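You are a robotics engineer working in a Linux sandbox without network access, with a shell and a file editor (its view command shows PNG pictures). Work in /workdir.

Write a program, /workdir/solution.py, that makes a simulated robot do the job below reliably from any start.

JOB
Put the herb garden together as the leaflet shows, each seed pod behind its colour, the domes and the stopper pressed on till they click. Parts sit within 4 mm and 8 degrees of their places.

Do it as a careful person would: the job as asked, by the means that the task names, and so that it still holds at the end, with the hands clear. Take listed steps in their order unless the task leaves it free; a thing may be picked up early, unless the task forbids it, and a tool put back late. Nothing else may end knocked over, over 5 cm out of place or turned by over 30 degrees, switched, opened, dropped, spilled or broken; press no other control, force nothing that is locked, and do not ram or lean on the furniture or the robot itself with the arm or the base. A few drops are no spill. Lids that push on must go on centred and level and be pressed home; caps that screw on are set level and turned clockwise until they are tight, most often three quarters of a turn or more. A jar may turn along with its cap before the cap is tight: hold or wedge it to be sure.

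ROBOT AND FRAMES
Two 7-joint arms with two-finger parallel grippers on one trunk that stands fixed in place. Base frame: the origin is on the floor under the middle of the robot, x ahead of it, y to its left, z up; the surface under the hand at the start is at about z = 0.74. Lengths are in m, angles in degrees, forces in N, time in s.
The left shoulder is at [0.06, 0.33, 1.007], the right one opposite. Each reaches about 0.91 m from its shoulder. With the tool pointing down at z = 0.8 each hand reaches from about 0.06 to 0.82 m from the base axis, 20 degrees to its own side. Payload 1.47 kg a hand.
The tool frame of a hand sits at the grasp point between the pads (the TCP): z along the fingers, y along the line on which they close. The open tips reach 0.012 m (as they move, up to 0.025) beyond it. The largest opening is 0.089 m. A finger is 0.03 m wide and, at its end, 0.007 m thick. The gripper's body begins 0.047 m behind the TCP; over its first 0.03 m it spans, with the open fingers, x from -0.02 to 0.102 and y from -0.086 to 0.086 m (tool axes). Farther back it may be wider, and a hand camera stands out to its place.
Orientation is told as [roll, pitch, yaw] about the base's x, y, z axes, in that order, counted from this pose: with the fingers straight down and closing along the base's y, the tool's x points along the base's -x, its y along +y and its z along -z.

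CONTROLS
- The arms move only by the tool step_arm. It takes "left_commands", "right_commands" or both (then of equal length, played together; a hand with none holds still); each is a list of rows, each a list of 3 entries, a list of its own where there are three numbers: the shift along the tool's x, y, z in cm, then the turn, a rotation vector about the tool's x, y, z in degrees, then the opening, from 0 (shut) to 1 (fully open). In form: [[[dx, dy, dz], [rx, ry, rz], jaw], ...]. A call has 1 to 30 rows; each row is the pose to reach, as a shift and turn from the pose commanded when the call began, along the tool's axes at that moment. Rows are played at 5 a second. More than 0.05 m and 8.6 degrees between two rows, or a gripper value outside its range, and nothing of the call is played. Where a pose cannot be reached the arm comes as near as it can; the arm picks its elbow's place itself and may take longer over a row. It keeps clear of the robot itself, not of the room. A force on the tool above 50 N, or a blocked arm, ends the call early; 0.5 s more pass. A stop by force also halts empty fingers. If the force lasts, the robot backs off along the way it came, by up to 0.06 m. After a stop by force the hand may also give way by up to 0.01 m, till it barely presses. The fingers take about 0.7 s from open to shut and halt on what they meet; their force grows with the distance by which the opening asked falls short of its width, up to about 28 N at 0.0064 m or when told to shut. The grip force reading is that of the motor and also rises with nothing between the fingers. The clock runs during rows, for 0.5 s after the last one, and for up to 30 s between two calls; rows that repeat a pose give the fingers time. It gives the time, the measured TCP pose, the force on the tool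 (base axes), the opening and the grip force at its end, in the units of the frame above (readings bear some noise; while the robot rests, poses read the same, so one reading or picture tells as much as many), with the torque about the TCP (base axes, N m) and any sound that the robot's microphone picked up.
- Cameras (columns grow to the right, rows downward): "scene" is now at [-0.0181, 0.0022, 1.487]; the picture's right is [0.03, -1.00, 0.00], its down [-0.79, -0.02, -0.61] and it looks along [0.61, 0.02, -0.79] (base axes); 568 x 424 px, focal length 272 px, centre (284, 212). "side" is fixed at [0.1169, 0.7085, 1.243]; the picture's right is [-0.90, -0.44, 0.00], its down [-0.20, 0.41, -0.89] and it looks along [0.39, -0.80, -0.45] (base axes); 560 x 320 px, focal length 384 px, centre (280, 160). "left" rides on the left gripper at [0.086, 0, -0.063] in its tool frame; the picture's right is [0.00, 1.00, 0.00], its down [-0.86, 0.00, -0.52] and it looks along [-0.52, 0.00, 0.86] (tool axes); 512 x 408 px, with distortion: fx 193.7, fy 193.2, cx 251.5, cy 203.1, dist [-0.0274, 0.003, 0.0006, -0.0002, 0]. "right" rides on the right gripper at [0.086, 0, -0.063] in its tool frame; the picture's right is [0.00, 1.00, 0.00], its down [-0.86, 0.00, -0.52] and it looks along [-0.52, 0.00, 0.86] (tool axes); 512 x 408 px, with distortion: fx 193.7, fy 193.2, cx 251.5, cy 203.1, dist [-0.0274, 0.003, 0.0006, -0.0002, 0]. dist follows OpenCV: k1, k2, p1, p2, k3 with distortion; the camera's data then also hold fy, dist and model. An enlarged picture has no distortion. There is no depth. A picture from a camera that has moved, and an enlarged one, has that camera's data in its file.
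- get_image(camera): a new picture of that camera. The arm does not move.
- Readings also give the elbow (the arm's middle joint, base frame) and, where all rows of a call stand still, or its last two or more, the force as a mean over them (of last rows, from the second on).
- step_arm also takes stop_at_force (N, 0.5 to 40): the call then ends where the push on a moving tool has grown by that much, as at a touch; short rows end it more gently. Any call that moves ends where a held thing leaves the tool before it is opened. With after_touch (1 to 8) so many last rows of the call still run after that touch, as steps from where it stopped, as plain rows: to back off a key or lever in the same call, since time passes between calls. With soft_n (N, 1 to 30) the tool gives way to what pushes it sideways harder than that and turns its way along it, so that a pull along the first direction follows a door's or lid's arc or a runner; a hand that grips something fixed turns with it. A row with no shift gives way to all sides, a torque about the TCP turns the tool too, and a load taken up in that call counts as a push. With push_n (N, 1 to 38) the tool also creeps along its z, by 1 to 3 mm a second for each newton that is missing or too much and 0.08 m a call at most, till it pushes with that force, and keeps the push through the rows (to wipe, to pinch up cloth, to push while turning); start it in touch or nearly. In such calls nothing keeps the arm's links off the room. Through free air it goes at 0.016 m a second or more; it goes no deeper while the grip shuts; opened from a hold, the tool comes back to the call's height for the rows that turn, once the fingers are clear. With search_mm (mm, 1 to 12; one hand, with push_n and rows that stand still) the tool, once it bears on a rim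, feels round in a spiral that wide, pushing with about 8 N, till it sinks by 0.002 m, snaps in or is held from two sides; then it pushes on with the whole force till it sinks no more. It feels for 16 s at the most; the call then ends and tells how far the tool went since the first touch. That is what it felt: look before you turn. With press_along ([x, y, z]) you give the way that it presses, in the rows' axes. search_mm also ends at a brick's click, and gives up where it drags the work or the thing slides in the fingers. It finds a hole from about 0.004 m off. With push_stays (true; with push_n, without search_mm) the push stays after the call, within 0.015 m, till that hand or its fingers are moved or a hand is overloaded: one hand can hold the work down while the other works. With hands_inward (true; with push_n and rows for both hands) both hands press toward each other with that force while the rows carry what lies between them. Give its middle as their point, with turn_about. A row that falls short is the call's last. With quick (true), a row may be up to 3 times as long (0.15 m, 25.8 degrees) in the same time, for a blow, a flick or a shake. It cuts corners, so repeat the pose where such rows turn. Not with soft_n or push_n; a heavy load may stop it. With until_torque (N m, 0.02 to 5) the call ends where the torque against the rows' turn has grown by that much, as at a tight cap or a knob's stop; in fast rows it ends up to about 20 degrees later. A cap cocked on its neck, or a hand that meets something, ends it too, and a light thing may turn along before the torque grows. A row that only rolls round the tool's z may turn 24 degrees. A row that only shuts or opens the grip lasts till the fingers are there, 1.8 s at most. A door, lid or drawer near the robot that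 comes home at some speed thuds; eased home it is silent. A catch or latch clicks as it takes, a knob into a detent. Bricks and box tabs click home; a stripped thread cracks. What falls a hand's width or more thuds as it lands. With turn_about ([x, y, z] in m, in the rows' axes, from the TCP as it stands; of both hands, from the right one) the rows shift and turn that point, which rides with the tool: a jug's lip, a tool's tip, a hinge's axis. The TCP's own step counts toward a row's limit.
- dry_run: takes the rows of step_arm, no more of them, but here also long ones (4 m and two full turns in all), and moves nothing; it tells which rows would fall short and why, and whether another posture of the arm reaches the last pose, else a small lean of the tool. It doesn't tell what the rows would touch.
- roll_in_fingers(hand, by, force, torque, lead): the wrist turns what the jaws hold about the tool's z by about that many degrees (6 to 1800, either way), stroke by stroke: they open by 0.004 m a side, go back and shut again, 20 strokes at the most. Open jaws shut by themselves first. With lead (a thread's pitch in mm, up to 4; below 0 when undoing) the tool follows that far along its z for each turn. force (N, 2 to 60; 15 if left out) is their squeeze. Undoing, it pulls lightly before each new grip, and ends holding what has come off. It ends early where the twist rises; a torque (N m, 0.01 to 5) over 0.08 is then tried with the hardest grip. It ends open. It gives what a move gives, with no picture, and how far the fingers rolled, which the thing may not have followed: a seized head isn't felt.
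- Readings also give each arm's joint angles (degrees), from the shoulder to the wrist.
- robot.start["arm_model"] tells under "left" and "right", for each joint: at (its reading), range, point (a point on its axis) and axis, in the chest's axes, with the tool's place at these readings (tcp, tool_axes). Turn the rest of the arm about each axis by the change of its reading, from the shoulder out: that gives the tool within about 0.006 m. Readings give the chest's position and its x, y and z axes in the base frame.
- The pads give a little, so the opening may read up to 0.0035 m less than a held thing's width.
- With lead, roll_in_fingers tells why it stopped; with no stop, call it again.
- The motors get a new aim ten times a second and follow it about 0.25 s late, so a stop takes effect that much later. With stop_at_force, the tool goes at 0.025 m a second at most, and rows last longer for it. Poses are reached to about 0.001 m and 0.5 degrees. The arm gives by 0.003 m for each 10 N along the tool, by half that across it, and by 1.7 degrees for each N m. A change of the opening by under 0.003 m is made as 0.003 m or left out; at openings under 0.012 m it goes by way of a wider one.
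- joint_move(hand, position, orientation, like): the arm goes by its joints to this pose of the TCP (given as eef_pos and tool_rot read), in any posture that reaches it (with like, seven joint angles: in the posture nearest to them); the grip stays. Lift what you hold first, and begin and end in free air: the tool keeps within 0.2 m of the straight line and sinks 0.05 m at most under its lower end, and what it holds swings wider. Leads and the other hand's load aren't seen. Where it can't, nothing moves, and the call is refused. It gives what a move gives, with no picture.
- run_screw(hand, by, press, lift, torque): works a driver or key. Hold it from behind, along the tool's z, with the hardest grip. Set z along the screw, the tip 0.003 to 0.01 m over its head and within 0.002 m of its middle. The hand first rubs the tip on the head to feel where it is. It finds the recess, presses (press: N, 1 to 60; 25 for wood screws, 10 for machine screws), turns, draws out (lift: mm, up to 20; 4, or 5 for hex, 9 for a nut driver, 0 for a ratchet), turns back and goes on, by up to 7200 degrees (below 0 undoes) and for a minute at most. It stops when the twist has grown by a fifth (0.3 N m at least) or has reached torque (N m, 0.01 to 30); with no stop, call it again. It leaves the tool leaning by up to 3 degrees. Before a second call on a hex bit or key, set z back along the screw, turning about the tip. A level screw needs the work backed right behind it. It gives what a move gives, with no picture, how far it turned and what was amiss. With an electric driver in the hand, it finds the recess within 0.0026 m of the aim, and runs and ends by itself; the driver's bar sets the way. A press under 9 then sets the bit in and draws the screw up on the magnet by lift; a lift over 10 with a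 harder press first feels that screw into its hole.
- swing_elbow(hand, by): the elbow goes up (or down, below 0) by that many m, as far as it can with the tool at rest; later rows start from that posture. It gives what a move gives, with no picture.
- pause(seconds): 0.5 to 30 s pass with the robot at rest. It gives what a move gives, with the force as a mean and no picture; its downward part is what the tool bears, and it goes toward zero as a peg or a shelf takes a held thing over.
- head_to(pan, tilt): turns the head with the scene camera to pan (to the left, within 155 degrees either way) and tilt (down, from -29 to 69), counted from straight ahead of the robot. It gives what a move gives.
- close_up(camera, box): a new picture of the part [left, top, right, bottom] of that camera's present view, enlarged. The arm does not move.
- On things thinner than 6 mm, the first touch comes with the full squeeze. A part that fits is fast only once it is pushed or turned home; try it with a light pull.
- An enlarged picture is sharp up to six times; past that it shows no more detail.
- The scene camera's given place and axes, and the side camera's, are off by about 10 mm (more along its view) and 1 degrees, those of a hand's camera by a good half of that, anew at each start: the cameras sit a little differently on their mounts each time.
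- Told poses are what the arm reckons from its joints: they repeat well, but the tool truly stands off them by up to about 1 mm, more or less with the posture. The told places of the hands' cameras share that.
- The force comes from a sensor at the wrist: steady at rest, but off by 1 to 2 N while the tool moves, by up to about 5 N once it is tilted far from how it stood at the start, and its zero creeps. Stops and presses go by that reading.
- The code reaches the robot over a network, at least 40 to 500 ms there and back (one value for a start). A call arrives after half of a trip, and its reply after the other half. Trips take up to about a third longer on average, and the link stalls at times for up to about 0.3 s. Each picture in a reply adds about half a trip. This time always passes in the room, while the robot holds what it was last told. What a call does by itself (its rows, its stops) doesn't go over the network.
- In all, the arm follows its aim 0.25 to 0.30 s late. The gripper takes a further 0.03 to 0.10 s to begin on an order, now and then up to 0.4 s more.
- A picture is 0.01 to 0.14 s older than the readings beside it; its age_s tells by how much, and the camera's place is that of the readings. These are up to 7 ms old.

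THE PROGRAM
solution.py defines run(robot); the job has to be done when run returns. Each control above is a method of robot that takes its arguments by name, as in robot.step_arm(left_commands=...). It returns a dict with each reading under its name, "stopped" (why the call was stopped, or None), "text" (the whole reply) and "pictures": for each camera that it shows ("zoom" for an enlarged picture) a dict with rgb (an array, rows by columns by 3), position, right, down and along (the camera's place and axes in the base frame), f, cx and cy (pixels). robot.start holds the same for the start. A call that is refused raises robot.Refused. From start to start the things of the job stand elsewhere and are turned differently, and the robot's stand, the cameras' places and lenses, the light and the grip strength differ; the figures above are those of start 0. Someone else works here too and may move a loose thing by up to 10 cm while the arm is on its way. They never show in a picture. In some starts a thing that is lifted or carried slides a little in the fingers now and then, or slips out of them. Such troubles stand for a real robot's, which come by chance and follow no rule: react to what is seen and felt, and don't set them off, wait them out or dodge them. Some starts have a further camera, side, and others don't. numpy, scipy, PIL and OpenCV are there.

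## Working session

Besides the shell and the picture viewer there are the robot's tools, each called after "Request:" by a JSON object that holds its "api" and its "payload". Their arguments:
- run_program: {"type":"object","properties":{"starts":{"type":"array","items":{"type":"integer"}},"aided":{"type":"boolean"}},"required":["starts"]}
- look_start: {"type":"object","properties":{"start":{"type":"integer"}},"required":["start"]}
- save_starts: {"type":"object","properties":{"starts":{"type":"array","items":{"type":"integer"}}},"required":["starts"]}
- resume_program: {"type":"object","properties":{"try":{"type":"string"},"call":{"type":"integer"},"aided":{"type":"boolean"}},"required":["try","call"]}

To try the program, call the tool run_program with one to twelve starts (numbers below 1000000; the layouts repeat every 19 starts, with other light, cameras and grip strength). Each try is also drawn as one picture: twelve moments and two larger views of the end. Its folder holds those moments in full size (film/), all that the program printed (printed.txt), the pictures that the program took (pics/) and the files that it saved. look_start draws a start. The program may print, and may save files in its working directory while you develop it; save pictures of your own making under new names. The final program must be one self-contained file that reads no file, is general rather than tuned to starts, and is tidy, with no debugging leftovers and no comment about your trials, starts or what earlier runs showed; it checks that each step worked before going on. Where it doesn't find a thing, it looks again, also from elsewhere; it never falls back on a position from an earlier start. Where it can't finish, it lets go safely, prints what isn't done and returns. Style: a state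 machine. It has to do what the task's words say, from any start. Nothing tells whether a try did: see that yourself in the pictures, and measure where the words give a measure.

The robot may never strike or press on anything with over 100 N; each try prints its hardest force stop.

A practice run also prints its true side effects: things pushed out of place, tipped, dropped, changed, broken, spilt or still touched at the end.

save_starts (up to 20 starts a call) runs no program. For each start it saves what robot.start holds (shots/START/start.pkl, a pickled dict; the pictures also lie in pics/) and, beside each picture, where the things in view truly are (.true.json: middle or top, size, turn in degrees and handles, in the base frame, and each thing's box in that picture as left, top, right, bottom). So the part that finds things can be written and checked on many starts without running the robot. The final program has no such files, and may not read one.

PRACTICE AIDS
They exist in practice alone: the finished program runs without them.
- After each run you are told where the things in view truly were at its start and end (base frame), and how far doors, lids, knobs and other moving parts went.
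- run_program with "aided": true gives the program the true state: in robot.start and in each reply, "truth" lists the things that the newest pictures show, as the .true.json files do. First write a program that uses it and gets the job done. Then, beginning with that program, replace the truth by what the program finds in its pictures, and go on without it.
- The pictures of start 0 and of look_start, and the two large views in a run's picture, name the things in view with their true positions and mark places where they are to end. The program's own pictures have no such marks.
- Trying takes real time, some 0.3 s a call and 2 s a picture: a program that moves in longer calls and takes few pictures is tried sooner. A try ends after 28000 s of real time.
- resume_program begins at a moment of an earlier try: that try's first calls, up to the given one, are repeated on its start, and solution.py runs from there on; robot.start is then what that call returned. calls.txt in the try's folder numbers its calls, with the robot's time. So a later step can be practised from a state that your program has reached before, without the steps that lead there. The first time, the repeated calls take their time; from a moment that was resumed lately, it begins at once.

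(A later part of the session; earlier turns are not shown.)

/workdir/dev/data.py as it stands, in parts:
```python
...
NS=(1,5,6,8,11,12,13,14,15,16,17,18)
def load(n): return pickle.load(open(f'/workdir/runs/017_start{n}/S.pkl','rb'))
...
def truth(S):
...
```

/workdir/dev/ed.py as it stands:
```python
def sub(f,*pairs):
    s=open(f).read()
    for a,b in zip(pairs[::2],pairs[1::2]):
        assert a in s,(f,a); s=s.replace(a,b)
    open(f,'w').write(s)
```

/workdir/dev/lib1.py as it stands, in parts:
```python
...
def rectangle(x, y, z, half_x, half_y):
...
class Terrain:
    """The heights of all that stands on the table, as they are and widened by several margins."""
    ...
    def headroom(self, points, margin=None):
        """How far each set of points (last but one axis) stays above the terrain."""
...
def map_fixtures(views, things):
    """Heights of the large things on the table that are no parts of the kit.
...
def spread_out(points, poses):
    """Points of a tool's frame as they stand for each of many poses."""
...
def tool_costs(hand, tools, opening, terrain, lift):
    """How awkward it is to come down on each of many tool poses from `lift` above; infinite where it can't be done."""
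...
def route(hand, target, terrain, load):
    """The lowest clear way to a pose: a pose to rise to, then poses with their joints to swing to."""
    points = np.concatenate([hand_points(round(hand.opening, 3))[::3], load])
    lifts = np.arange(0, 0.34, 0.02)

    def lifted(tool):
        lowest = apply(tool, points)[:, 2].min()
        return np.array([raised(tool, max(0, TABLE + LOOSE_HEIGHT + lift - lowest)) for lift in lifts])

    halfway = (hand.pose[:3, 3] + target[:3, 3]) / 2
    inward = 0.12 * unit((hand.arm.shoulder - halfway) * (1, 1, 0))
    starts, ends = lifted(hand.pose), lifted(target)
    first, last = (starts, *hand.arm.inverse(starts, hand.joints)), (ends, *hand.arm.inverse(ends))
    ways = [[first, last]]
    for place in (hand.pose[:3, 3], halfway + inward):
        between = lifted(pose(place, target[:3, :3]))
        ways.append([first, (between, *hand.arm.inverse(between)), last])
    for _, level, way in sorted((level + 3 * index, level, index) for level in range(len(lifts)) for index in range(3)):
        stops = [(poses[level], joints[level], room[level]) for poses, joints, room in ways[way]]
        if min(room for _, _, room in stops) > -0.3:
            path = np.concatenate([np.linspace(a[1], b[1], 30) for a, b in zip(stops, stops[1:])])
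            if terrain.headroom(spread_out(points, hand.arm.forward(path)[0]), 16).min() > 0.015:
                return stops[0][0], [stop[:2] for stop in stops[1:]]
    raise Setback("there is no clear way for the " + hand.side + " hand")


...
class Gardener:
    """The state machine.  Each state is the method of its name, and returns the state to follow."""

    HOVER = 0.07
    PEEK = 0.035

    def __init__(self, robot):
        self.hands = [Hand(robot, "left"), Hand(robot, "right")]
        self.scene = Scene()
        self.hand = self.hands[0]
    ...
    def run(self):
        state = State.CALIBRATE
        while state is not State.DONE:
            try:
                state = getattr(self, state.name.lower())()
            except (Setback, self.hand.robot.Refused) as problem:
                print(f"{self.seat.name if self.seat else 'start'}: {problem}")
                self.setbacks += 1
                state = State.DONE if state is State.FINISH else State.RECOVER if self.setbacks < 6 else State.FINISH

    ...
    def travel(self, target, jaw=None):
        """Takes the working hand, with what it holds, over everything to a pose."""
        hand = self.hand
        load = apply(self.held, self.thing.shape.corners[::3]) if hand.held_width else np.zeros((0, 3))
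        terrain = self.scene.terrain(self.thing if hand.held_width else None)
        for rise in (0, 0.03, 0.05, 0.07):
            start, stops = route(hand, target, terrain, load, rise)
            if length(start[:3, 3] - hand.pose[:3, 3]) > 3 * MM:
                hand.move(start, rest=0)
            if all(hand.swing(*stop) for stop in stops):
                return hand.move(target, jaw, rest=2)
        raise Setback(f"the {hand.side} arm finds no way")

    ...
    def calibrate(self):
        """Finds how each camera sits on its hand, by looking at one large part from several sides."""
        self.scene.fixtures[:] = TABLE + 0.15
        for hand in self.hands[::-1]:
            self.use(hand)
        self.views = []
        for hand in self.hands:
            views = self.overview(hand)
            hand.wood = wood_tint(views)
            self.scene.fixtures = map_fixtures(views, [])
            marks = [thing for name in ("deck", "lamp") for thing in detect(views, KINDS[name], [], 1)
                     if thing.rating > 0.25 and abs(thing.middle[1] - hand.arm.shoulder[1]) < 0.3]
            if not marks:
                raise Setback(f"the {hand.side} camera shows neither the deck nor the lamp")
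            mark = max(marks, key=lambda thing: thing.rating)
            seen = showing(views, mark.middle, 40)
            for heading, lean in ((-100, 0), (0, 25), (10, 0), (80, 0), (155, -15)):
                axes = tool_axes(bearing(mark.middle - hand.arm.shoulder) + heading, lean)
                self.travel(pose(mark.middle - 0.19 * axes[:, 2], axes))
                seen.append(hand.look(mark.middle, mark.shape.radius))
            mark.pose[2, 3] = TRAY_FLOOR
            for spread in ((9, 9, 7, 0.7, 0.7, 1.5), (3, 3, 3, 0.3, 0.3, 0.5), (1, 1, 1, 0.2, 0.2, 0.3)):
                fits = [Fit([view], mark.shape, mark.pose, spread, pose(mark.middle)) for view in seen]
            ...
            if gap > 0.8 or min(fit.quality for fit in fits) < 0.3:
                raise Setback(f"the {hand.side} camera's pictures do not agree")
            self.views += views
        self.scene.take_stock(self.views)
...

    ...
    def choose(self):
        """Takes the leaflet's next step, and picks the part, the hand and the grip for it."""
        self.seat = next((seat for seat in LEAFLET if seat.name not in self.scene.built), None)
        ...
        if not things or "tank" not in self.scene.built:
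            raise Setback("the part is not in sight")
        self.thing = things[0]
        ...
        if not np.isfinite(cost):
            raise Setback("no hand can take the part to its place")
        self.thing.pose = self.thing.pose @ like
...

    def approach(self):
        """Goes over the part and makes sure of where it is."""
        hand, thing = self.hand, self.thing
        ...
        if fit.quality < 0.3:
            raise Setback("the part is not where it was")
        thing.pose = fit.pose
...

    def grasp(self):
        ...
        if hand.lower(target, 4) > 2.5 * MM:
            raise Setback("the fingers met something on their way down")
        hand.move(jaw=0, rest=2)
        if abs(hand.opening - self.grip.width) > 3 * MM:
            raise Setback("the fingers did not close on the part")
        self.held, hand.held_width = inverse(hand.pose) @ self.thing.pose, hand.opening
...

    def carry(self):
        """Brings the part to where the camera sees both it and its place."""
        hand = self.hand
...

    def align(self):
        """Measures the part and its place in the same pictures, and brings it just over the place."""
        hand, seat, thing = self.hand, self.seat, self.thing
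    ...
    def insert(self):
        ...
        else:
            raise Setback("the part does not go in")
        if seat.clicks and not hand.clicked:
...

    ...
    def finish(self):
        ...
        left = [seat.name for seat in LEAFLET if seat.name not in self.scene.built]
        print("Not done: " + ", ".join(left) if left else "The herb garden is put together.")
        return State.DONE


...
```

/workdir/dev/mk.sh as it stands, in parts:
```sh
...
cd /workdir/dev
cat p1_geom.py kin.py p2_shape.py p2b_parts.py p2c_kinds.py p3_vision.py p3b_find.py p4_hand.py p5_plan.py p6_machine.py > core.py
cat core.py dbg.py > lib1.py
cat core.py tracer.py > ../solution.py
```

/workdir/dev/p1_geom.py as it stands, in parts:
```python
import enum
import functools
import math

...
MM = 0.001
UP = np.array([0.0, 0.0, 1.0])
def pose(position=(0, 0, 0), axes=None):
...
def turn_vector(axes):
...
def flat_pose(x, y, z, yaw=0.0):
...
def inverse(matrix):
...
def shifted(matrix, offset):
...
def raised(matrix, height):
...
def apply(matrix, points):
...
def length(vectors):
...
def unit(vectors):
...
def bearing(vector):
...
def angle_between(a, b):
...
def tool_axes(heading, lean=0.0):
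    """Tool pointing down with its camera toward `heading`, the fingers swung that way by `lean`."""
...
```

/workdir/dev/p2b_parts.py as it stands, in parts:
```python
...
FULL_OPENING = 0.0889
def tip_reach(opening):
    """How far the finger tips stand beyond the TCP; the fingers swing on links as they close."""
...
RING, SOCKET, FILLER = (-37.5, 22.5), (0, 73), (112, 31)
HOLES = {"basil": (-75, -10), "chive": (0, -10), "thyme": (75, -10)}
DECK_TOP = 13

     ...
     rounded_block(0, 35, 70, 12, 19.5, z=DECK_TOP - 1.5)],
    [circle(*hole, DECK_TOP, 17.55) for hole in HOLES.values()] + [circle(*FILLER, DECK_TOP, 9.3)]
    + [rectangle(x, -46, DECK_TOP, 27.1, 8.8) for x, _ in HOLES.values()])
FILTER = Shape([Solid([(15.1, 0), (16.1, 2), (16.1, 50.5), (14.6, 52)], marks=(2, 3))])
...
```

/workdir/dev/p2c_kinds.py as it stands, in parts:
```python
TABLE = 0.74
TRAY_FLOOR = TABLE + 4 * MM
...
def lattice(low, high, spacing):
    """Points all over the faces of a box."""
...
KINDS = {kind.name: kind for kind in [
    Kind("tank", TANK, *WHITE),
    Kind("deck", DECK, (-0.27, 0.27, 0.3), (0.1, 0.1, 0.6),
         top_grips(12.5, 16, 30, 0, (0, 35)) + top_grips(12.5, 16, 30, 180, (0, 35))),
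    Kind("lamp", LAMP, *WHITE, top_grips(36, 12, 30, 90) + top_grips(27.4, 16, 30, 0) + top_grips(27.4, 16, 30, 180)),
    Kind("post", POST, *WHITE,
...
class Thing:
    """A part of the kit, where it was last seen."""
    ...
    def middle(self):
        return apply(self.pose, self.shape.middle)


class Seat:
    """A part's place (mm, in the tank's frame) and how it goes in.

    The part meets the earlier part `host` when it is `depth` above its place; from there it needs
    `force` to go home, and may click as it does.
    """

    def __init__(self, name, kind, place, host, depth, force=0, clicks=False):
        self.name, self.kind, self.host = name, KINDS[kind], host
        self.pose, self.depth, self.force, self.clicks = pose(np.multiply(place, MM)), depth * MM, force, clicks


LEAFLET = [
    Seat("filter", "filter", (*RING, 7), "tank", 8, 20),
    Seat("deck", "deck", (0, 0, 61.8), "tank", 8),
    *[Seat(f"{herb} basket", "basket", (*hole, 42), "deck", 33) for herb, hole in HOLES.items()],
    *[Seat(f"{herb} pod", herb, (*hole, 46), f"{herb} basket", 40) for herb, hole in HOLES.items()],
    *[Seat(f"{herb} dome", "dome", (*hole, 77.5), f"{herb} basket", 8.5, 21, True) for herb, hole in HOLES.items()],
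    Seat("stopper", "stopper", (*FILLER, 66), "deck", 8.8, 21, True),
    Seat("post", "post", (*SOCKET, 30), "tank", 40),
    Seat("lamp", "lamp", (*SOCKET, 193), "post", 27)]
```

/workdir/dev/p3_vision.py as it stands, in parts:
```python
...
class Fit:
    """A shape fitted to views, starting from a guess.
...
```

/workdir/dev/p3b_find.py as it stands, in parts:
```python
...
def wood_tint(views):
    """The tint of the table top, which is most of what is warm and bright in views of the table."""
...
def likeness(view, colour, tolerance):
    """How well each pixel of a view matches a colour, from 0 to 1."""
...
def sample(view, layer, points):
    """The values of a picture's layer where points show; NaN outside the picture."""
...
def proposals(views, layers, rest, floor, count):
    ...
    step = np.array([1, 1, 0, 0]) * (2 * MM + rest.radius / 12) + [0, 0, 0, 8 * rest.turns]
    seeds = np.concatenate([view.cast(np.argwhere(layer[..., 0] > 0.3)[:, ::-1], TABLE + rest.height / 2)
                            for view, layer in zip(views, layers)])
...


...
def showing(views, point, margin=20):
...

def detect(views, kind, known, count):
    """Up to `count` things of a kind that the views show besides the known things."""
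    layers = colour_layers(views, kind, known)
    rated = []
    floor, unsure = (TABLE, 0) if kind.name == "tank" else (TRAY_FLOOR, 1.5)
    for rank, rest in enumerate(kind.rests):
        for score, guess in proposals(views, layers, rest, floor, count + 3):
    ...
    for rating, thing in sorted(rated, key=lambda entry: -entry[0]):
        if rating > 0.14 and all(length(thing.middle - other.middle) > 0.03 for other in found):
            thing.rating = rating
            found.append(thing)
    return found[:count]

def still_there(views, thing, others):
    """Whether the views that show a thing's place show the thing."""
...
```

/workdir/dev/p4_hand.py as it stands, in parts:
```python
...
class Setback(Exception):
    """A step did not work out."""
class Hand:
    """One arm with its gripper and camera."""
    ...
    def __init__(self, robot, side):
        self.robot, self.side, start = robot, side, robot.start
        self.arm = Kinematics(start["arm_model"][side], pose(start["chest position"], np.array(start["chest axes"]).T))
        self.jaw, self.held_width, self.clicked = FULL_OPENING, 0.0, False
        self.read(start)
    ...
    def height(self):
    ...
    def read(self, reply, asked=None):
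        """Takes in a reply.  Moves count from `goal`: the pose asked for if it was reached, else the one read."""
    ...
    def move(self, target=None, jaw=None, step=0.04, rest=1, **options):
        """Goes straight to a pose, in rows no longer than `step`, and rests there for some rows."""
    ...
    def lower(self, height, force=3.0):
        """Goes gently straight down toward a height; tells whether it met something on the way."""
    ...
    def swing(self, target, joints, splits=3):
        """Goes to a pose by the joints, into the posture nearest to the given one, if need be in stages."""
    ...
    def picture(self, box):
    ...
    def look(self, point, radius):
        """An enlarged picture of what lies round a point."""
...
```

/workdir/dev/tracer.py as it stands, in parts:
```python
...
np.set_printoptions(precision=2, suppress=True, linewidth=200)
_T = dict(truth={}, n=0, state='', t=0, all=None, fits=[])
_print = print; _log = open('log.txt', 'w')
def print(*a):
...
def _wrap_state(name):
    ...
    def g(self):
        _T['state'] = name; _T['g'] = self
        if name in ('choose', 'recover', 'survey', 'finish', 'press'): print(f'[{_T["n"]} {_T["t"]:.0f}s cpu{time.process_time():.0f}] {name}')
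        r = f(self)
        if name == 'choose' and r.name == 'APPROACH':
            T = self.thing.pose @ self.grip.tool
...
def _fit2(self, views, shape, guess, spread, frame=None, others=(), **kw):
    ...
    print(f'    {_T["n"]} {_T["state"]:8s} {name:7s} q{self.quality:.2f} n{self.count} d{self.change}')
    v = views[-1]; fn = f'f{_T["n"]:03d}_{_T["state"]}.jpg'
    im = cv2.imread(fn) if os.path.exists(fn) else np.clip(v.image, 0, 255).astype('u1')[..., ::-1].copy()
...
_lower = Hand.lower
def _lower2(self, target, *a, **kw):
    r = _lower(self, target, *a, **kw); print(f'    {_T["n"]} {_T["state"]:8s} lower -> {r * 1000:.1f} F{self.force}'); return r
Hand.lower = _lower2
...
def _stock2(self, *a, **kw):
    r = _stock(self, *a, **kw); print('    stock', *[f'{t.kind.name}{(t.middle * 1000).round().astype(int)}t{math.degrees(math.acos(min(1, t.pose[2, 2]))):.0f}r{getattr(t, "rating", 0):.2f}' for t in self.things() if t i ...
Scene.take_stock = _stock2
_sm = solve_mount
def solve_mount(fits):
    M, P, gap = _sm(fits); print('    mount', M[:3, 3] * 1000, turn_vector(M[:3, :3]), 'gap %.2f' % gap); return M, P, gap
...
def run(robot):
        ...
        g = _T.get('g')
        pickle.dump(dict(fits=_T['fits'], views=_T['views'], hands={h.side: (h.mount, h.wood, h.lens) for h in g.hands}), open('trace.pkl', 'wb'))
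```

View /workdir/start0/pics/000_scene.png

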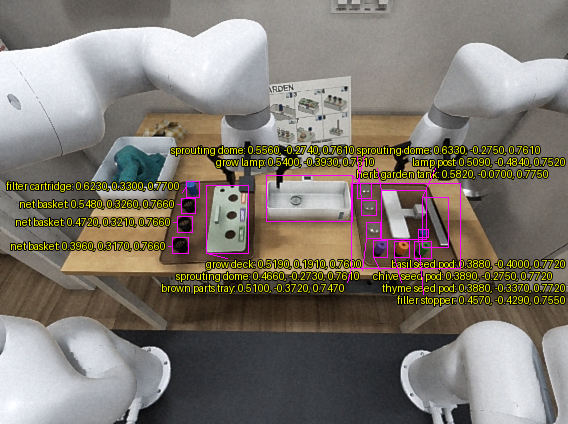

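```bash
cd /workdir/dev; cp -r /workdir/dev /tmp/dev_bak4
cat > p5_plan.py <<'EOF'
# ----------------------------------------------------------------------------------------------
# What is known of the table
# ----------------------------------------------------------------------------------------------


class Scene:
    """The garden as far as it is built, the loose parts, and the heights of everything else."""

    def __init__(self):
        self.seats = leaflet(HERBS)
        self.built, self.loose, self.origins = {}, [], []
        self.fixtures = np.full(Terrain.SIZE, TABLE + 0.15, np.float32)

    def things(self, *without):
        return [thing for thing in [*self.built.values(), *self.loose] if thing not in without]

    def terrain(self, *without):
        return Terrain(self.fixtures, self.things(*without))

    def open_seats(self):
        return [seat for seat in self.seats if seat.name not in self.built]

    def seat_places(self, seat):
        """The poses in which a part sits rightly in a seat."""
        places = self.built["tank"].pose @ seat.pose @ seat.kind.likes
        return places[places[:, 2, 2] > 0.9]

    def spare_places(self, thing):
        """Poses in which a part may be put aside: where parts like it stood before, if there is room."""
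        kind, terrain = thing.kind, self.terrain(thing)
        places = [place for origin in self.origins if origin.kind is kind for place in origin.pose @ kind.likes]
        places = np.reshape(places, (-1, 4, 4))
        return places[terrain.headroom(spread_out(kind.shape.corners, places), 4) > -1 * MM]

    def move_garden(self, motion):
        """Moves all that is built along the table, as far as a motion does."""
        tank = self.built["tank"].pose
        moved = motion @ tank
        motion = flat_pose(*moved[:2, 3], TABLE, bearing(moved[:3, 0])) @ inverse(tank)
        for thing in self.built.values():
            thing.pose = motion @ thing.pose

    def find_garden(self, views):
        """Makes sure of where the garden stands, by its deck once that is on and else by its tank."""
        name = "deck" if "deck" in self.built else "tank"
        base = self.built.get(name)
        if base and still_there(views, base, self.things(base)):
            return
        found = detect(views, KINDS[name], self.loose, 1, base.pose[2, 3] if base else TABLE, 0)
        if not found:
            raise Setback(f"the {name} is not in sight")
        if base:
            self.move_garden(found[0].pose @ inverse(base.pose))
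        else:
            self.built[name] = found[0]

    def take_stock(self, views):
        """Finds the garden and all the loose parts that are not where they were last seen."""
        self.loose = [thing for thing in self.loose if still_there(views, thing, self.things(thing))]
        self.find_garden(views)
        for kind in KINDS.values():
            count = sum(seat.kind is kind for seat in self.open_seats())
            count -= sum(thing.kind is kind for thing in self.loose)
            for thing in detect(views, kind, self.things(), count) if count else []:
                self.loose.append(thing)
                self.origins.append(Thing(kind, thing.pose))
                if kind.name == "deck":
                    self.seats = leaflet(read_labels(views, thing))
        self.fixtures = map_fixtures(views, self.things())


EOF
cat > p6_machine.py <<'EOF'
# ----------------------------------------------------------------------------------------------
# The job
# ----------------------------------------------------------------------------------------------


class State(enum.Enum):
    CALIBRATE = enum.auto()
    SURVEY = enum.auto()
    CHOOSE = enum.auto()
    APPROACH = enum.auto()
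    GRASP = enum.auto()
    CARRY = enum.auto()
    ALIGN = enum.auto()
    INSERT = enum.auto()
    RELEASE = enum.auto()
    CHECK = enum.auto()
    PRESS = enum.auto()
    PUT_ASIDE = enum.auto()
    RECOVER = enum.auto()
    FINISH = enum.auto()
    DONE = enum.auto()


class Gardener:
    """The state machine.  Each state is the method of its name, and returns the state to follow."""

    HOVER = 0.07
    PEEK = 0.035
    PATIENCE = 14
    STATIONS = [(0.41, 0.4), (0.41, 0.12), (0.55, 0.1), (0.55, 0.45), (0.33, 0.55), (0.33, 0.0)]
    NUDGES = [(0, 0), (0.6, 0), (-0.6, 0), (1.2, 0), (-1.2, 0), (0, 0.7), (0, -0.7)]

    def __init__(self, robot):
        self.robot = robot
        self.hands = [Hand(robot, "left"), Hand(robot, "right")]
        self.scene = Scene()
        self.hand = self.hands[0]
        self.seat = self.thing = self.grip = None
        self.held = None        # the part's pose in the tool's frame
        self.aim = None         # the tool's pose with the part in its place
        self.failed = None      # the state of the last setback
        self.setbacks = 0       # in this step of the leaflet
        self.misses = 0         # with this hold of the part
        self.presses = 0        # since the part was let go
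        self.picks = []         # the tool poses tried in this step
        self.home = False       # whether the part has clicked or been felt to be home
        self.doubts = []

    def run(self):
        state = State.CALIBRATE
        while state is not State.DONE:
            try:
                state = getattr(self, state.name.lower())()
            except (Setback, self.robot.Refused) as problem:
                print(f"{self.seat.name if self.seat else 'start'}: {problem}")
                self.failed, self.setbacks = state, self.setbacks + 1
                if state is State.FINISH:
                    state = State.DONE
                else:
                    state = State.RECOVER if self.setbacks < self.PATIENCE else State.FINISH

    # Getting about and looking

    def travel(self, target, jaw=None):
        """Takes the working hand, with what it holds, over everything to a pose."""
        hand = self.hand
        if hand.held_width:
            start, stops = route(hand, target, self.scene.terrain(self.thing), apply(self.held, self.thing.shape.corners))
        else:
            start, stops = route(hand, target, self.scene.terrain(), np.zeros((0, 3)))
        if start[2, 3] - hand.height > 3 * MM:
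            hand.move(start, rest=0)
        for stop in stops:
            hand.swing(*stop)
        hand.move(target, jaw, rest=2)

    def park(self):
        place = pose((0.35, 0.45 * self.hand.sign, TABLE + 0.36), tool_axes(0))
        if length(place[:3, 3] - self.hand.pose[:3, 3]) > 0.02:
            self.travel(place)

    def use(self, hand):
        """Parks the other hand and works on with this one."""
        self.hand = next(other for other in self.hands if other is not hand)
        self.park()
        self.hand = hand

    def overview(self, hand):
        """Pictures of a hand's half of the table from high above; from more places after setbacks."""
        self.use(hand)
        views = []
        for ahead, aside in self.STATIONS[:max(2, 2 * self.setbacks)]:
            self.travel(pose((ahead, aside * hand.sign, TABLE + 0.36), tool_axes(0, 32)), FULL_OPENING)
            views.append(hand.picture([96, 0, 416, 256]))
        return views

    def locate(self, slack):
        """Measures the loose part where it lies, within about `slack` mm; tells how far off it was."""
        thing = self.thing
        view = self.hand.look(thing.middle, max(0.06, thing.shape.radius))
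        turns = not thing.kind.round or abs(thing.pose[2, 2]) < 0.9
        fit = Fit([view], thing.shape, thing.pose, (slack, slack, 1, 0, 0, turns * slack / 2), pose(thing.middle),
                  self.scene.things(thing))
        if fit.quality < 0.3:
            self.scene.loose.remove(thing)
            raise Setback("the part is not where it was")
        thing.pose = fit.pose
        return length(fit.change[:2]) * MM

    def measure_hold(self, view):
        """Measures how the part sits in the fingers, in which it may have slid or turned."""
        hand, thing = self.hand, self.thing
        pads = hand.pose @ pose((0, 0, tip_reach(hand.opening) - 6 * MM))
        fit, turned = (Fit([view], thing.shape, hand.pose @ self.held, spread, pads)
                       for spread in ((3, 0.7, 3, 0.2, 0.2, 0.3), (3, 0.7, 3, 0.4, 3, 0.4)))
        if turned.quality > 1.1 * fit.quality:
            fit = turned
        if fit.quality < 0.25:
            raise Setback("the part does not show in the fingers as it should")
        thing.pose, self.held = fit.pose, inverse(hand.pose) @ fit.pose

    def let_go(self):
        hand = self.hand
        hand.held_width = 0.0
        hand.move(jaw=self.grip.opening)
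        hand.move(raised(hand.pose, self.HOVER), step=0.025, rest=2)

    # Planning

    def place_costs(self, hand, opening, held, places, terrain):
        """Tool poses that put a held part at each of some places, with their costs and joints."""
        tools = places @ inverse(held)
        costs, joints = tool_costs(hand, tools, opening, terrain, self.seat.depth + self.PEEK)
        mouths = places[:, None, :3, 3] + (self.seat.depth + 2 * MM) * UP
        eyes = (tools @ hand.lens)[:, None, :3, 3] + self.seat.depth * UP
        sights = mouths + np.linspace(0.3, 0.8, 50)[:, None] * (eyes - mouths)
        return tools, costs + 0.6 * (terrain.headroom(sights) < 0), joints

    def plans(self, thing, grips, places):
        """The ways to take a part to one of some places: their cost, the hand, the grip and the part's pose."""
        terrain, likes = self.scene.terrain(thing), thing.pose @ thing.kind.likes
        for hand, grip in itertools.product(self.hands, grips):
            tools = likes @ grip.tool
            costs, joints = tool_costs(hand, tools, grip.opening, terrain, self.HOVER)
            if np.isfinite(costs).any():
                _, later, later_joints = self.place_costs(hand, grip.opening, inverse(grip.tool), places, terrain)
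                rolls = np.abs(joints[:, 6:] - later_joints[:, 6]) + 0.5 * np.abs(joints[:, 6:] - hand.joints[6])
                costs += (later + rolls / 1200).min(1, initial=np.inf) + grip.cost + 0.1 * (hand is not self.hand)
                for pick in self.picks:
                    alike = length(turn_vector(pick[:3, :3].T @ tools[:, :3, :3])) < 25
                    costs += 0.5 * alike * (length(tools[:, :3, 3] - pick[:3, 3]) < 0.025)
                if np.isfinite(costs).any():
                    yield costs.min(), thing, hand, grip, likes[costs.argmin()]

    def take_aim(self, places):
        """Picks the easiest way to put the held part at one of some places."""
        hand = self.hand
        tools, costs, joints = self.place_costs(hand, self.grip.opening, self.held, places, self.scene.terrain(self.thing))
        if not np.isfinite(costs).any():
            raise Setback("the place is out of reach with this hold")
        self.aim = tools[(costs + np.abs(joints[:, 6] - hand.joints[6]) / 1200).argmin()]

    # States

    def calibrate(self):
        """Finds how a camera sits on its hand, by looking at one large part from several sides."""
        hand = next(hand for hand in self.hands if not hand.calibrated)
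        hand.mount = np.eye(4)
        views = self.overview(hand)
        hand.wood = wood_tint(views)
        self.scene.fixtures = map_fixtures(views, [])
        marks = [thing for name in ("deck", "lamp") for thing in detect(views, KINDS[name], [], 1, least=0.25)]
        if not marks:
            raise Setback(f"the {hand.side} camera shows neither the deck nor the lamp")
        mark = min(marks, key=lambda thing: abs(thing.middle[1] - hand.arm.shoulder[1]))
        seen = showing(views, mark.middle, 40)
        for heading, lean in ((-100, 0), (0, 25), (10, 0), (80, 0), (155, -15)):
            axes = tool_axes(bearing(mark.middle - hand.arm.shoulder) + heading + 7 * self.setbacks, lean)
            station = pose(mark.middle - 0.19 * axes[:, 2], axes)
            if hand.arm.inverse([station])[1][0] > -0.2:
                self.travel(station)
                seen.append(hand.look(mark.middle, mark.shape.radius))
        mark.pose[2, 3] = TRAY_FLOOR
        for spread in ((9, 9, 7, 0.7, 0.7, 1.5), (3, 3, 3, 0.3, 0.3, 0.5), (1, 1, 1, 0.2, 0.2, 0.3)):
            fits = [Fit([view], mark.shape, mark.pose, spread, pose(mark.middle)) for view in seen]
            hand.mount, mark.pose, gap = solve_mount(fits)
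        if gap > 0.8 or sum(fit.quality > 0.3 for fit in fits) < max(4, len(fits) - self.setbacks):
            raise Setback(f"the {hand.side} camera's pictures do not agree")
        hand.calibrated, self.setbacks = True, 0
        return State.SURVEY if all(hand.calibrated for hand in self.hands) else State.CALIBRATE

    def survey(self):
        """Looks over the whole table."""
        hands = sorted(self.hands, key=lambda hand: hand is not self.hand)
        self.scene.take_stock([view for hand in hands for view in self.overview(hand)])
        return State.CHOOSE

    def choose(self):
        """Takes the leaflet's next step, and picks the part, the hand and the grip for it."""
        if not self.scene.open_seats():
            return State.FINISH
        self.seat = self.scene.open_seats()[0]
        kind, places = self.seat.kind, self.scene.seat_places(self.seat)
        things = [thing for thing in self.scene.loose if thing.kind is kind]
        if not things:
            raise Setback("the part is not in sight")
        plans = [plan for thing in things for plan in self.plans(thing, kind.grips, places)]
        if not plans:
            self.scene.loose = [thing for thing in self.scene.loose if thing.kind is not kind]
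            raise Setback("no hand can take the part to its place")
        _, self.thing, hand, self.grip, self.thing.pose = min(plans, key=lambda plan: plan[0])
        self.picks.append(self.thing.pose @ self.grip.tool)
        self.use(hand)
        return State.APPROACH

    def approach(self):
        """Goes over the part and makes sure of where it is."""
        self.travel(raised(self.thing.pose @ self.grip.tool, self.HOVER), self.grip.opening)
        self.locate(3)
        return State.GRASP

    def grasp(self):
        """Comes down round the part, looks whether it is still there, takes it and lifts it."""
        hand, thing = self.hand, self.thing
        target = thing.pose @ self.grip.tool
        hand.move(raised(target, min(self.HOVER, thing.top - TABLE + 6 * MM)), rest=0)
        if hand.lower(target[2, 3], 4) and hand.height > target[2, 3] + 2.5 * MM:
            raise Setback("the fingers met something on their way down")
        if self.locate(2) > 4 * MM:
            raise Setback("the part is not between the fingers")
        hand.move(jaw=0, rest=2)
        if abs(hand.opening - self.grip.width) > 3 * MM:
            raise Setback("the fingers did not close on the part")
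        self.held = inverse(hand.pose) @ thing.pose
        self.held[1, 3] = inverse(self.grip.tool)[1, 3]
        hand.held_width, self.misses = hand.opening, 0
        hand.move(raised(hand.pose, 0.03), step=0.015, rest=0)
        return State.CARRY

    def carry(self):
        """Brings the part to where the camera sees both it and its place."""
        self.take_aim(self.scene.seat_places(self.seat))
        peek = raised(self.aim, self.seat.depth + self.PEEK)
        if self.seat.name == "deck":
            peek = shifted(peek, -0.05 * self.scene.built["tank"].pose[:3, 1] - (0.03, 0, 0))
        self.hand.clicked = False
        self.travel(peek)
        return State.ALIGN

    def align(self):
        """Measures the part and its place in the same pictures, and brings it just over the place."""
        hand, seat, thing = self.hand, self.seat, self.thing
        host, views = self.scene.built[seat.host], []
        goal = inverse(host.pose) @ self.aim @ self.held
        leans, turns = 0.7 * (seat.host == "post"), 0.8 * (not host.kind.round)
        for round_ in range(4):
            mouth = (host.pose @ goal)[:3, 3] + seat.depth * UP
            radius = np.clip(thing.shape.radius, 0.07, 0.13) if round_ == 0 or seat.name == "deck" else 0.04
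            views.append(hand.look((mouth + (hand.pose @ self.held)[:3, 3]) / 2, radius))
            self.measure_hold(views[-1])
            site = Fit(views, host.shape, host.pose, (3, 3, 0.7, leans, leans, turns), pose(mouth), self.scene.things(host))
            if site.quality < 0.25:
                raise Setback(f"the {seat.host} is not where it was")
            self.aim = site.pose @ goal @ inverse(self.held)
            if round_ and length((self.aim @ self.held - thing.pose)[:2, 3]) < 0.8 * MM:
                break
            if round_ == 0:
                hand.move(raised(self.aim, seat.depth + self.PEEK / 2), step=0.03, rest=0)
            hand.move(raised(self.aim, seat.depth + 5 * MM), step=0.02, rest=3)
        if seat.name not in ("filter", "lamp"):
            self.scene.move_garden(site.pose @ inverse(host.pose))
        return State.INSERT

    def insert(self):
        """Lowers the part into its place, giving way sideways where it catches, and pushes it home."""
        hand, seat = self.hand, self.seat
        ahead = unit(self.aim[:3, 0] * (1, 1, 0))
        nudge_ahead, nudge_aside = self.NUDGES[self.misses]
        target = shifted(self.aim, MM * (nudge_ahead * ahead + nudge_aside * np.cross(UP, ahead)))
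        hand.move(raised(target, seat.depth + 3 * MM), rest=2)
        idle, bottom, before = hand.force, target[2, 3], np.inf
        while hand.height > bottom + seat.grab + 3.5 * MM:
            if hand.height > before - 1.5 * MM:
                raise Setback("the part does not go in")
            if not hand.lower(bottom - 7 * MM):
                raise Setback("the part meets nothing in its place")
            before = hand.height
            if hand.height > bottom + seat.grab + 3.5 * MM or seat.name == "deck":
                hand.press(5, idle, soft_n=1.5)
        if seat.force and not hand.clicked:
            hand.press(seat.force, idle)
        self.aim[:2, 3] = hand.pose[:2, 3]
        return State.RELEASE

    def release(self):
        self.thing.pose = self.aim @ self.held
        self.let_go()
        self.presses, self.home = 0, self.hand.clicked or not self.seat.force
        return State.CHECK

    def check(self):
        """Makes sure that the part sits in its place; one that sits askew is taken again."""
        thing, seat, scene = self.thing, self.seat, self.scene
        view = self.hand.look(thing.middle, max(0.05, thing.shape.radius))
        turns = 1.0 * (not thing.kind.round)
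        fit, askew = (Fit([view], thing.shape, thing.pose, spread, pose(thing.pose[:3, 3]), scene.things(thing))
                      for spread in ((1.5, 1.5, 1, 1.5, 1.5, turns), (4, 4, 5, 7, 7, 3 * turns)))
        if askew.quality > 1.25 * fit.quality:
            fit = askew
        if fit.quality < 0.25:
            scene.loose.remove(thing)
            raise Setback("the part is not in its place")
        if length(fit.change[:3]) > 4 or angle_between(fit.pose[:3, 2], UP) > seat.slant:
            thing.pose = fit.pose
            raise Setback("the part sits askew")
        if not self.home:
            if self.presses < 3:
                return State.PRESS
            self.doubts.append(seat.name)
        scene.loose.remove(thing)
        scene.built[seat.name], thing.pose = thing, scene.built["tank"].pose @ seat.pose
        self.setbacks, self.picks = 0, []
        return State.CHOOSE

    def press(self):
        """Presses on the part with the shut finger tips until it clicks, or is felt to be home."""
        hand, axes = self.hand, self.aim[:3, :3]
        top = np.append(self.thing.middle[:2], self.thing.top)
        corner = -0.015 * np.sign(axes[2, 0]) * (abs(axes[2, 0]) > 0.08)
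        target = pose(top - axes @ (corner, 0, tip_reach(0)), axes)
        self.presses += 1
        hand.move(raised(target, 0.03), jaw=0)
        hand.move(raised(target, 0.012), rest=2)
        idle = hand.force
        if not hand.lower(target[2, 3] - 5 * MM):
            raise Setback("the finger tips do not meet the part")
        for force in (30, 38):
            if not self.home:
                hand.press(force, idle)
                self.home = hand.clicked if self.seat.clicks else hand.height < target[2, 3] + 1.5 * MM
        hand.move(raised(hand.pose, 0.015), rest=0)
        hand.move(raised(self.aim, self.HOVER), jaw=self.grip.opening, rest=3)
        return State.CHECK

    def put_aside(self):
        """Puts the held part down on its tray."""
        hand = self.hand
        self.take_aim(self.scene.spare_places(self.thing))
        self.travel(raised(self.aim, 0.025))
        hand.lower(self.aim[2, 3] - 8 * MM, 2)
        self.thing.pose = self.aim @ self.held
        self.let_go()
        return State.SURVEY

    def recover(self):
        """Gets the hand free after a setback, and decides where to take up the work."""
        hand = self.hand
        if hand.held_width:
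            hand.move(raised(hand.pose, self.seat.depth + 0.02), step=0.015)
            self.misses += 1
            return State.CARRY if self.misses < (len(self.NUDGES) if self.failed is State.INSERT else 2) else State.PUT_ASIDE
        if self.failed in (State.ALIGN, State.INSERT):
            return State.RELEASE
        if self.failed is State.CHECK and self.thing in self.scene.loose:
            return State.CHOOSE
        if hand.height < TABLE + 0.3 and self.grip:
            self.let_go()
        return State.SURVEY if all(hand.calibrated for hand in self.hands) else State.CALIBRATE

    def finish(self):
        """Tells how far the job got, puts down what is held and takes the hands away."""
        undone = [seat.name for seat in self.scene.open_seats()] + [f"{name} not pressed home" for name in self.doubts]
        print("Not done: " + ", ".join(undone) if undone else "The herb garden is put together.")
        if self.hand.held_width:
            with contextlib.suppress(Setback, self.robot.Refused):
                self.put_aside()
        if self.hand.held_width:
            self.hand.lower(TABLE)
            self.let_go()
        self.park()
        return State.DONE


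def run(robot):
    Gardener(robot).run()
EOF
python3 - <<'EOF'
from ed import sub
sub('p1_geom.py','import enum\nimport functools\n','import contextlib\nimport enum\nimport functools\nimport itertools\n')
sub('p2b_parts.py','HOLES = {"basil": (-75, -10), "chive": (0, -10), "thyme": (75, -10)}\n','HOLES = [(-75, -10), (0, -10), (75, -10)]\nLABELS = [(x, -46) for x, _ in HOLES]\nHERBS = ("basil", "chive", "thyme")\n',
 'for hole in HOLES.values()]','for hole in HOLES]','[rectangle(x, -46, DECK_TOP, 27.1, 8.8) for x, _ in HOLES.values()]','[rectangle(*label, DECK_TOP, 27.1, 8.8) for label in LABELS]')
s=open('p2c_kinds.py').read(); i=s.index('class Seat:')
s=s[:i]+'''class Seat:
    """A part's place (mm, in the tank's frame) and how it goes in.

    The part meets the earlier part `host` when it is `depth` above its place.  A push fit takes hold
    `grab` above it, needs `force` from there, and may click.  In its place it tilts by `slant` at most.
    """

    def __init__(self, name, kind, place, host, depth, grab=0, force=0, clicks=False, slant=5):
        self.name, self.kind, self.pose, self.host = name, KINDS[kind], pose(np.multiply(place, MM)), host
        self.depth, self.grab, self.force, self.clicks, self.slant = depth * MM, grab * MM, force, clicks, slant


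def leaflet(herbs):
    """The leaflet's steps, for a deck whose labels show the herbs in this order."""
    holes = list(zip(herbs, HOLES))
    return [
        Seat("filter", "filter", (*RING, 7), "tank", 8, grab=6.5, force=18),
        Seat("deck", "deck", (0, 0, 61.8), "tank", 8, slant=0.8),
        *[Seat(f"{herb} basket", "basket", (*hole, 42), "deck", 33) for herb, hole in holes],
        *[Seat(f"{herb} pod", herb, (*hole, 46), f"{herb} basket", 40) for herb, hole in holes],
        *[Seat(f"{herb} dome", "dome", (*hole, 77.5), f"{herb} basket", 8.5, grab=1, force=21, clicks=True)
          for herb, hole in holes],
        Seat("stopper", "stopper", (*FILLER, 66), "deck", 8.8, grab=1, force=21, clicks=True),
        Seat("post", "post", (*SOCKET, 30), "tank", 40),
        Seat("lamp", "lamp", (*SOCKET, 193), "post", 27)]


'''
open('p2c_kinds.py','w').write(s)
sub('p2c_kinds.py','''        return apply(self.pose, self.shape.middle)
''','''        return apply(self.pose, self.shape.middle)

    @property
    def top(self):
        return apply(self.pose, self.shape.corners)[:, 2].max()
''')
sub('p3b_find.py','TABLE + rest.height / 2','floor + rest.height / 2',
'''def detect(views, kind, known, count):
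    """Up to `count` things of a kind that the views show besides the known things."""''',
'''def detect(views, kind, known, count, floor=TRAY_FLOOR, unsure=1.5, least=0.14):
    """Up to `count` things of a kind, besides the known things, that rest within about `unsure` mm of a height."""''',
'''    floor, unsure = (TABLE, 0) if kind.name == "tank" else (TRAY_FLOOR, 1.5)
''','','rating > 0.14','rating > least','''            thing.rating = rating
''','',
'def solve_mount(fits):','''def read_labels(views, deck):
    """The herbs whose colours the deck's labels show, hole by hole."""
    patches = MM * np.array([lattice((x - 22, y - 5, DECK_TOP), (x + 22, y + 5, DECK_TOP), 3) for x, y in LABELS])
    matches = [[sample(view, likeness(view, KINDS[herb].colour, 1.5 * KINDS[herb].tolerance)[..., None],
                       apply(deck.pose, patches)) for view in views] for herb in HERBS]
    _, order = optimize.linear_sum_assignment(np.nansum(matches, (1, 3, 4)).T, maximize=True)
    return [HERBS[index] for index in order]


def solve_mount(fits):''')
sub('p4_hand.py','''        self.robot, self.side, start = robot, side, robot.start
''','''        self.robot, self.side, start = robot, side, robot.start
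        self.sign = 1 if side == "left" else -1
''','[::3], load])','[::3], load[::max(1, len(load) // 150)]])')
s=open('tracer.py').read()
s=s.replace("""def _lower2(self, target, *a, **kw):
    r = _lower(self, target, *a, **kw); print(f'    {_T["n"]} {_T["state"]:8s} lower -> {r * 1000:.1f} F{self.force}'); return r""",
"""def _lower2(self, height, *a, **kw):
    r = _lower(self, height, *a, **kw); print(f'    {_T["n"]} {_T["state"]:8s} lower {r} -> {(self.height - height) * 1000:.1f} F{self.force}'); return r""")
s=s.replace("""r{getattr(t, "rating", 0):.2f}' for t in self.things() if t in self.loose or t.kind.name == 'tank']); return r""","""' for t in self.things() if t in self.loose or t.kind.name == 'tank'], [s.kind.name for s in self.seats[5:8]]); return r""")
s=s.replace("('choose', 'recover', 'survey', 'finish', 'press')","('choose', 'recover', 'survey', 'finish', 'press', 'put_aside')")
s=s.replace("""        r = f(self)
""","""        if name == 'choose': _T['scenes'][_T['n']] = dict(built={k: (t.kind.name, t.pose) for k, t in self.scene.built.items()}, loose=[(t.kind.name, t.pose) for t in self.scene.loose],
            origins=[(t.kind.name, t.pose) for t in self.scene.origins], fixtures=self.scene.fixtures[::4, ::4].copy(), hand=self.hand.side, picks=list(self.picks))
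        r = f(self)
""").replace("all=None, fits=[])","all=None, fits=[], scenes={})").replace("dict(fits=_T['fits'], views","dict(fits=_T['fits'], scenes=_T['scenes'], views")
s=s.replace("""    v = views[-1]; fn""","""    v = views[-1]; fn""")
open('tracer.py','w').write(s)
EOF
./mk.sh; cat > t_lab.py <<'EOF'
from data import *
for n in NS:
    S=load(n); V=views(S,'ov') or views(S,''); 
    if n==NS[0]: print([v.name for v in V])
    for side in ('left','right'):
        vs=[v for v in V if v.hand.side==side]; w=wood_tint(vs)
        for v in vs: v.hand.wood=w
    deck=[Thing(KINDS[k],T) for k,T in truth(S) if k=='deck'][0]
    d=detect(V,KINDS['deck'],[],1)[0]
    patches = MM * np.array([lattice((x - 22, y - 5, DECK_TOP), (x + 22, y + 5, DECK_TOP), 3) for x, y in LABELS])
    m=[[sample(view, likeness(view, KINDS[herb].colour, 1.5 * KINDS[herb].tolerance)[..., None],apply(d.pose, patches)) for view in V] for herb in HERBS]
    print(n,read_labels(V,d),np.nanmean(m,(1,3,4)).T.ravel())
EOF
cat t_find.py; python3 t_lab.py
```

```text
from data import *
CNT={'basket':3,'dome':3}
def run(n):
    S=load(n); TR=truth(S)
    for side,names in (('left','tank deck filter basket'),('right','tank lamp post basil chive thyme stopper dome')):
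        V=views(S,'ov_'+side); w=wood_tint(V)
        for v in V: v.hand.wood=w
        known=[]
        for name in names.split():
            k=KINDS[name]; t0=time.time(); r=detect(V,k,known,CNT.get(name,1),k.rests[:1]); s=''
            for _,sc,q,th in r:
                d=min(length(th.middle-apply(T,k.shape.middle))/MM+(0 if k.round or name=='post' else abs(wrap(bearing(T[:3,0])-bearing(th.pose[:3,0])))) for nm,T in TR if nm==name)
                s+=f' [{sc:.2f} {q:.2f} {d:.0f}]'
            print(n,side[0],f'{name:7s}{time.time()-t0:.1f}s',s)
            known+=[e[-1] for e in r[:CNT.get(name,1)]]
for n in map(int,sys.argv[1:]): run(n)
['ov_left0', 'ov_right0', 'ov_right1', 'ov_left1']
1 ['basil', 'chive', 'thyme'] [0.41 0.06 0.02 0.05 0.48 0.03 0.07 0.1  0.31]
5 ['basil', 'chive', 'thyme'] [0.34 0.07 0.02 0.05 0.42 0.03 0.08 0.12 0.16]
6 ['basil', 'chive', 'thyme'] [0.39 0.07 0.02 0.05 0.43 0.03 0.09 0.1  0.2 ]
8 ['basil', 'chive', 'thyme'] [0.43 0.06 0.02 0.06 0.44 0.03 0.1  0.09 0.23]
11 ['basil', 'chive', 'thyme'] [0.35 0.07 0.02 0.05 0.42 0.03 0.08 0.12 0.17]
12 ['basil', 'chive', 'thyme'] [0.28 0.08 0.03 0.09 0.27 0.04 0.11 0.11 0.13]
13 ['basil', 'chive', 'thyme'] [0.37 0.07 0.02 0.06 0.4  0.03 0.08 0.1  0.23]
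14 ['basil', 'chive', 'thyme'] [0.37 0.07 0.04 0.05 0.47 0.03 0.08 0.11 0.22]
15 ['basil', 'chive', 'thyme'] [0.42 0.06 0.02 0.05 0.49 0.03 0.08 0.1  0.27]
16 ['basil', 'chive', 'thyme'] [0.38 0.07 0.02 0.07 0.43 0.03 0.1  0.1  0.2 ]
17 ['basil', 'chive', 'thyme'] [0.4  0.06 0.02 0.05 0.52 0.03 0.08 0.1  0.24]
18 ['basil', 'chive', 'thyme'] [0.37 0.07 0.02 0.06 0.4  0.03 0.08 0.11 0.2 ]Traceback (most recent call last):
  File "<stdin>", line 60, in <module>
  File "/workdir/dev/ed.py", line 4, in sub
    assert a in s,(f,a); s=s.replace(a,b)
           ^^^^^^
AssertionError: ('p4_hand.py', '[::3], load])')
```

```bash
cd /workdir/dev; grep -n "load" p4_hand.py; sed -n 1,30p p4_hand.py | head -5; grep -n "class Terrain" p*.py; grep -n "def route" p*.py core.py; wc -l p4_hand.py p5_plan.py /tmp/dev_bak4/p4_hand.py /tmp/dev_bak4/p5_plan.py; grep -n "^class \|^def " /tmp/dev_bak4/p5_plan.py /tmp/dev_bak4/p6_machine.py /tmp/dev_bak4/p4_hand.py
```

```text
# ----------------------------------------------------------------------------------------------
# The hands
# ----------------------------------------------------------------------------------------------


   99 p4_hand.py
   71 p5_plan.py
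   99 /tmp/dev_bak4/p4_hand.py
  111 /tmp/dev_bak4/p5_plan.py
  380 total
/tmp/dev_bak4/p5_plan.py:7:def hand_points(opening):
/tmp/dev_bak4/p5_plan.py:16:class Terrain:
/tmp/dev_bak4/p5_plan.py:45:def map_fixtures(views, things):
/tmp/dev_bak4/p5_plan.py:65:def spread_out(points, poses):
/tmp/dev_bak4/p5_plan.py:70:def tool_costs(hand, tools, opening, terrain, lift):
/tmp/dev_bak4/p5_plan.py:86:def route(hand, target, terrain, load):
/tmp/dev_bak4/p6_machine.py:6:class Scene:
/tmp/dev_bak4/p6_machine.py:49:class State(enum.Enum):
/tmp/dev_bak4/p6_machine.py:53:class Gardener:
/tmp/dev_bak4/p6_machine.py:332:def run(robot):
/tmp/dev_bak4/p4_hand.py:6:class Setback(Exception):
/tmp/dev_bak4/p4_hand.py:10:class Hand:
```

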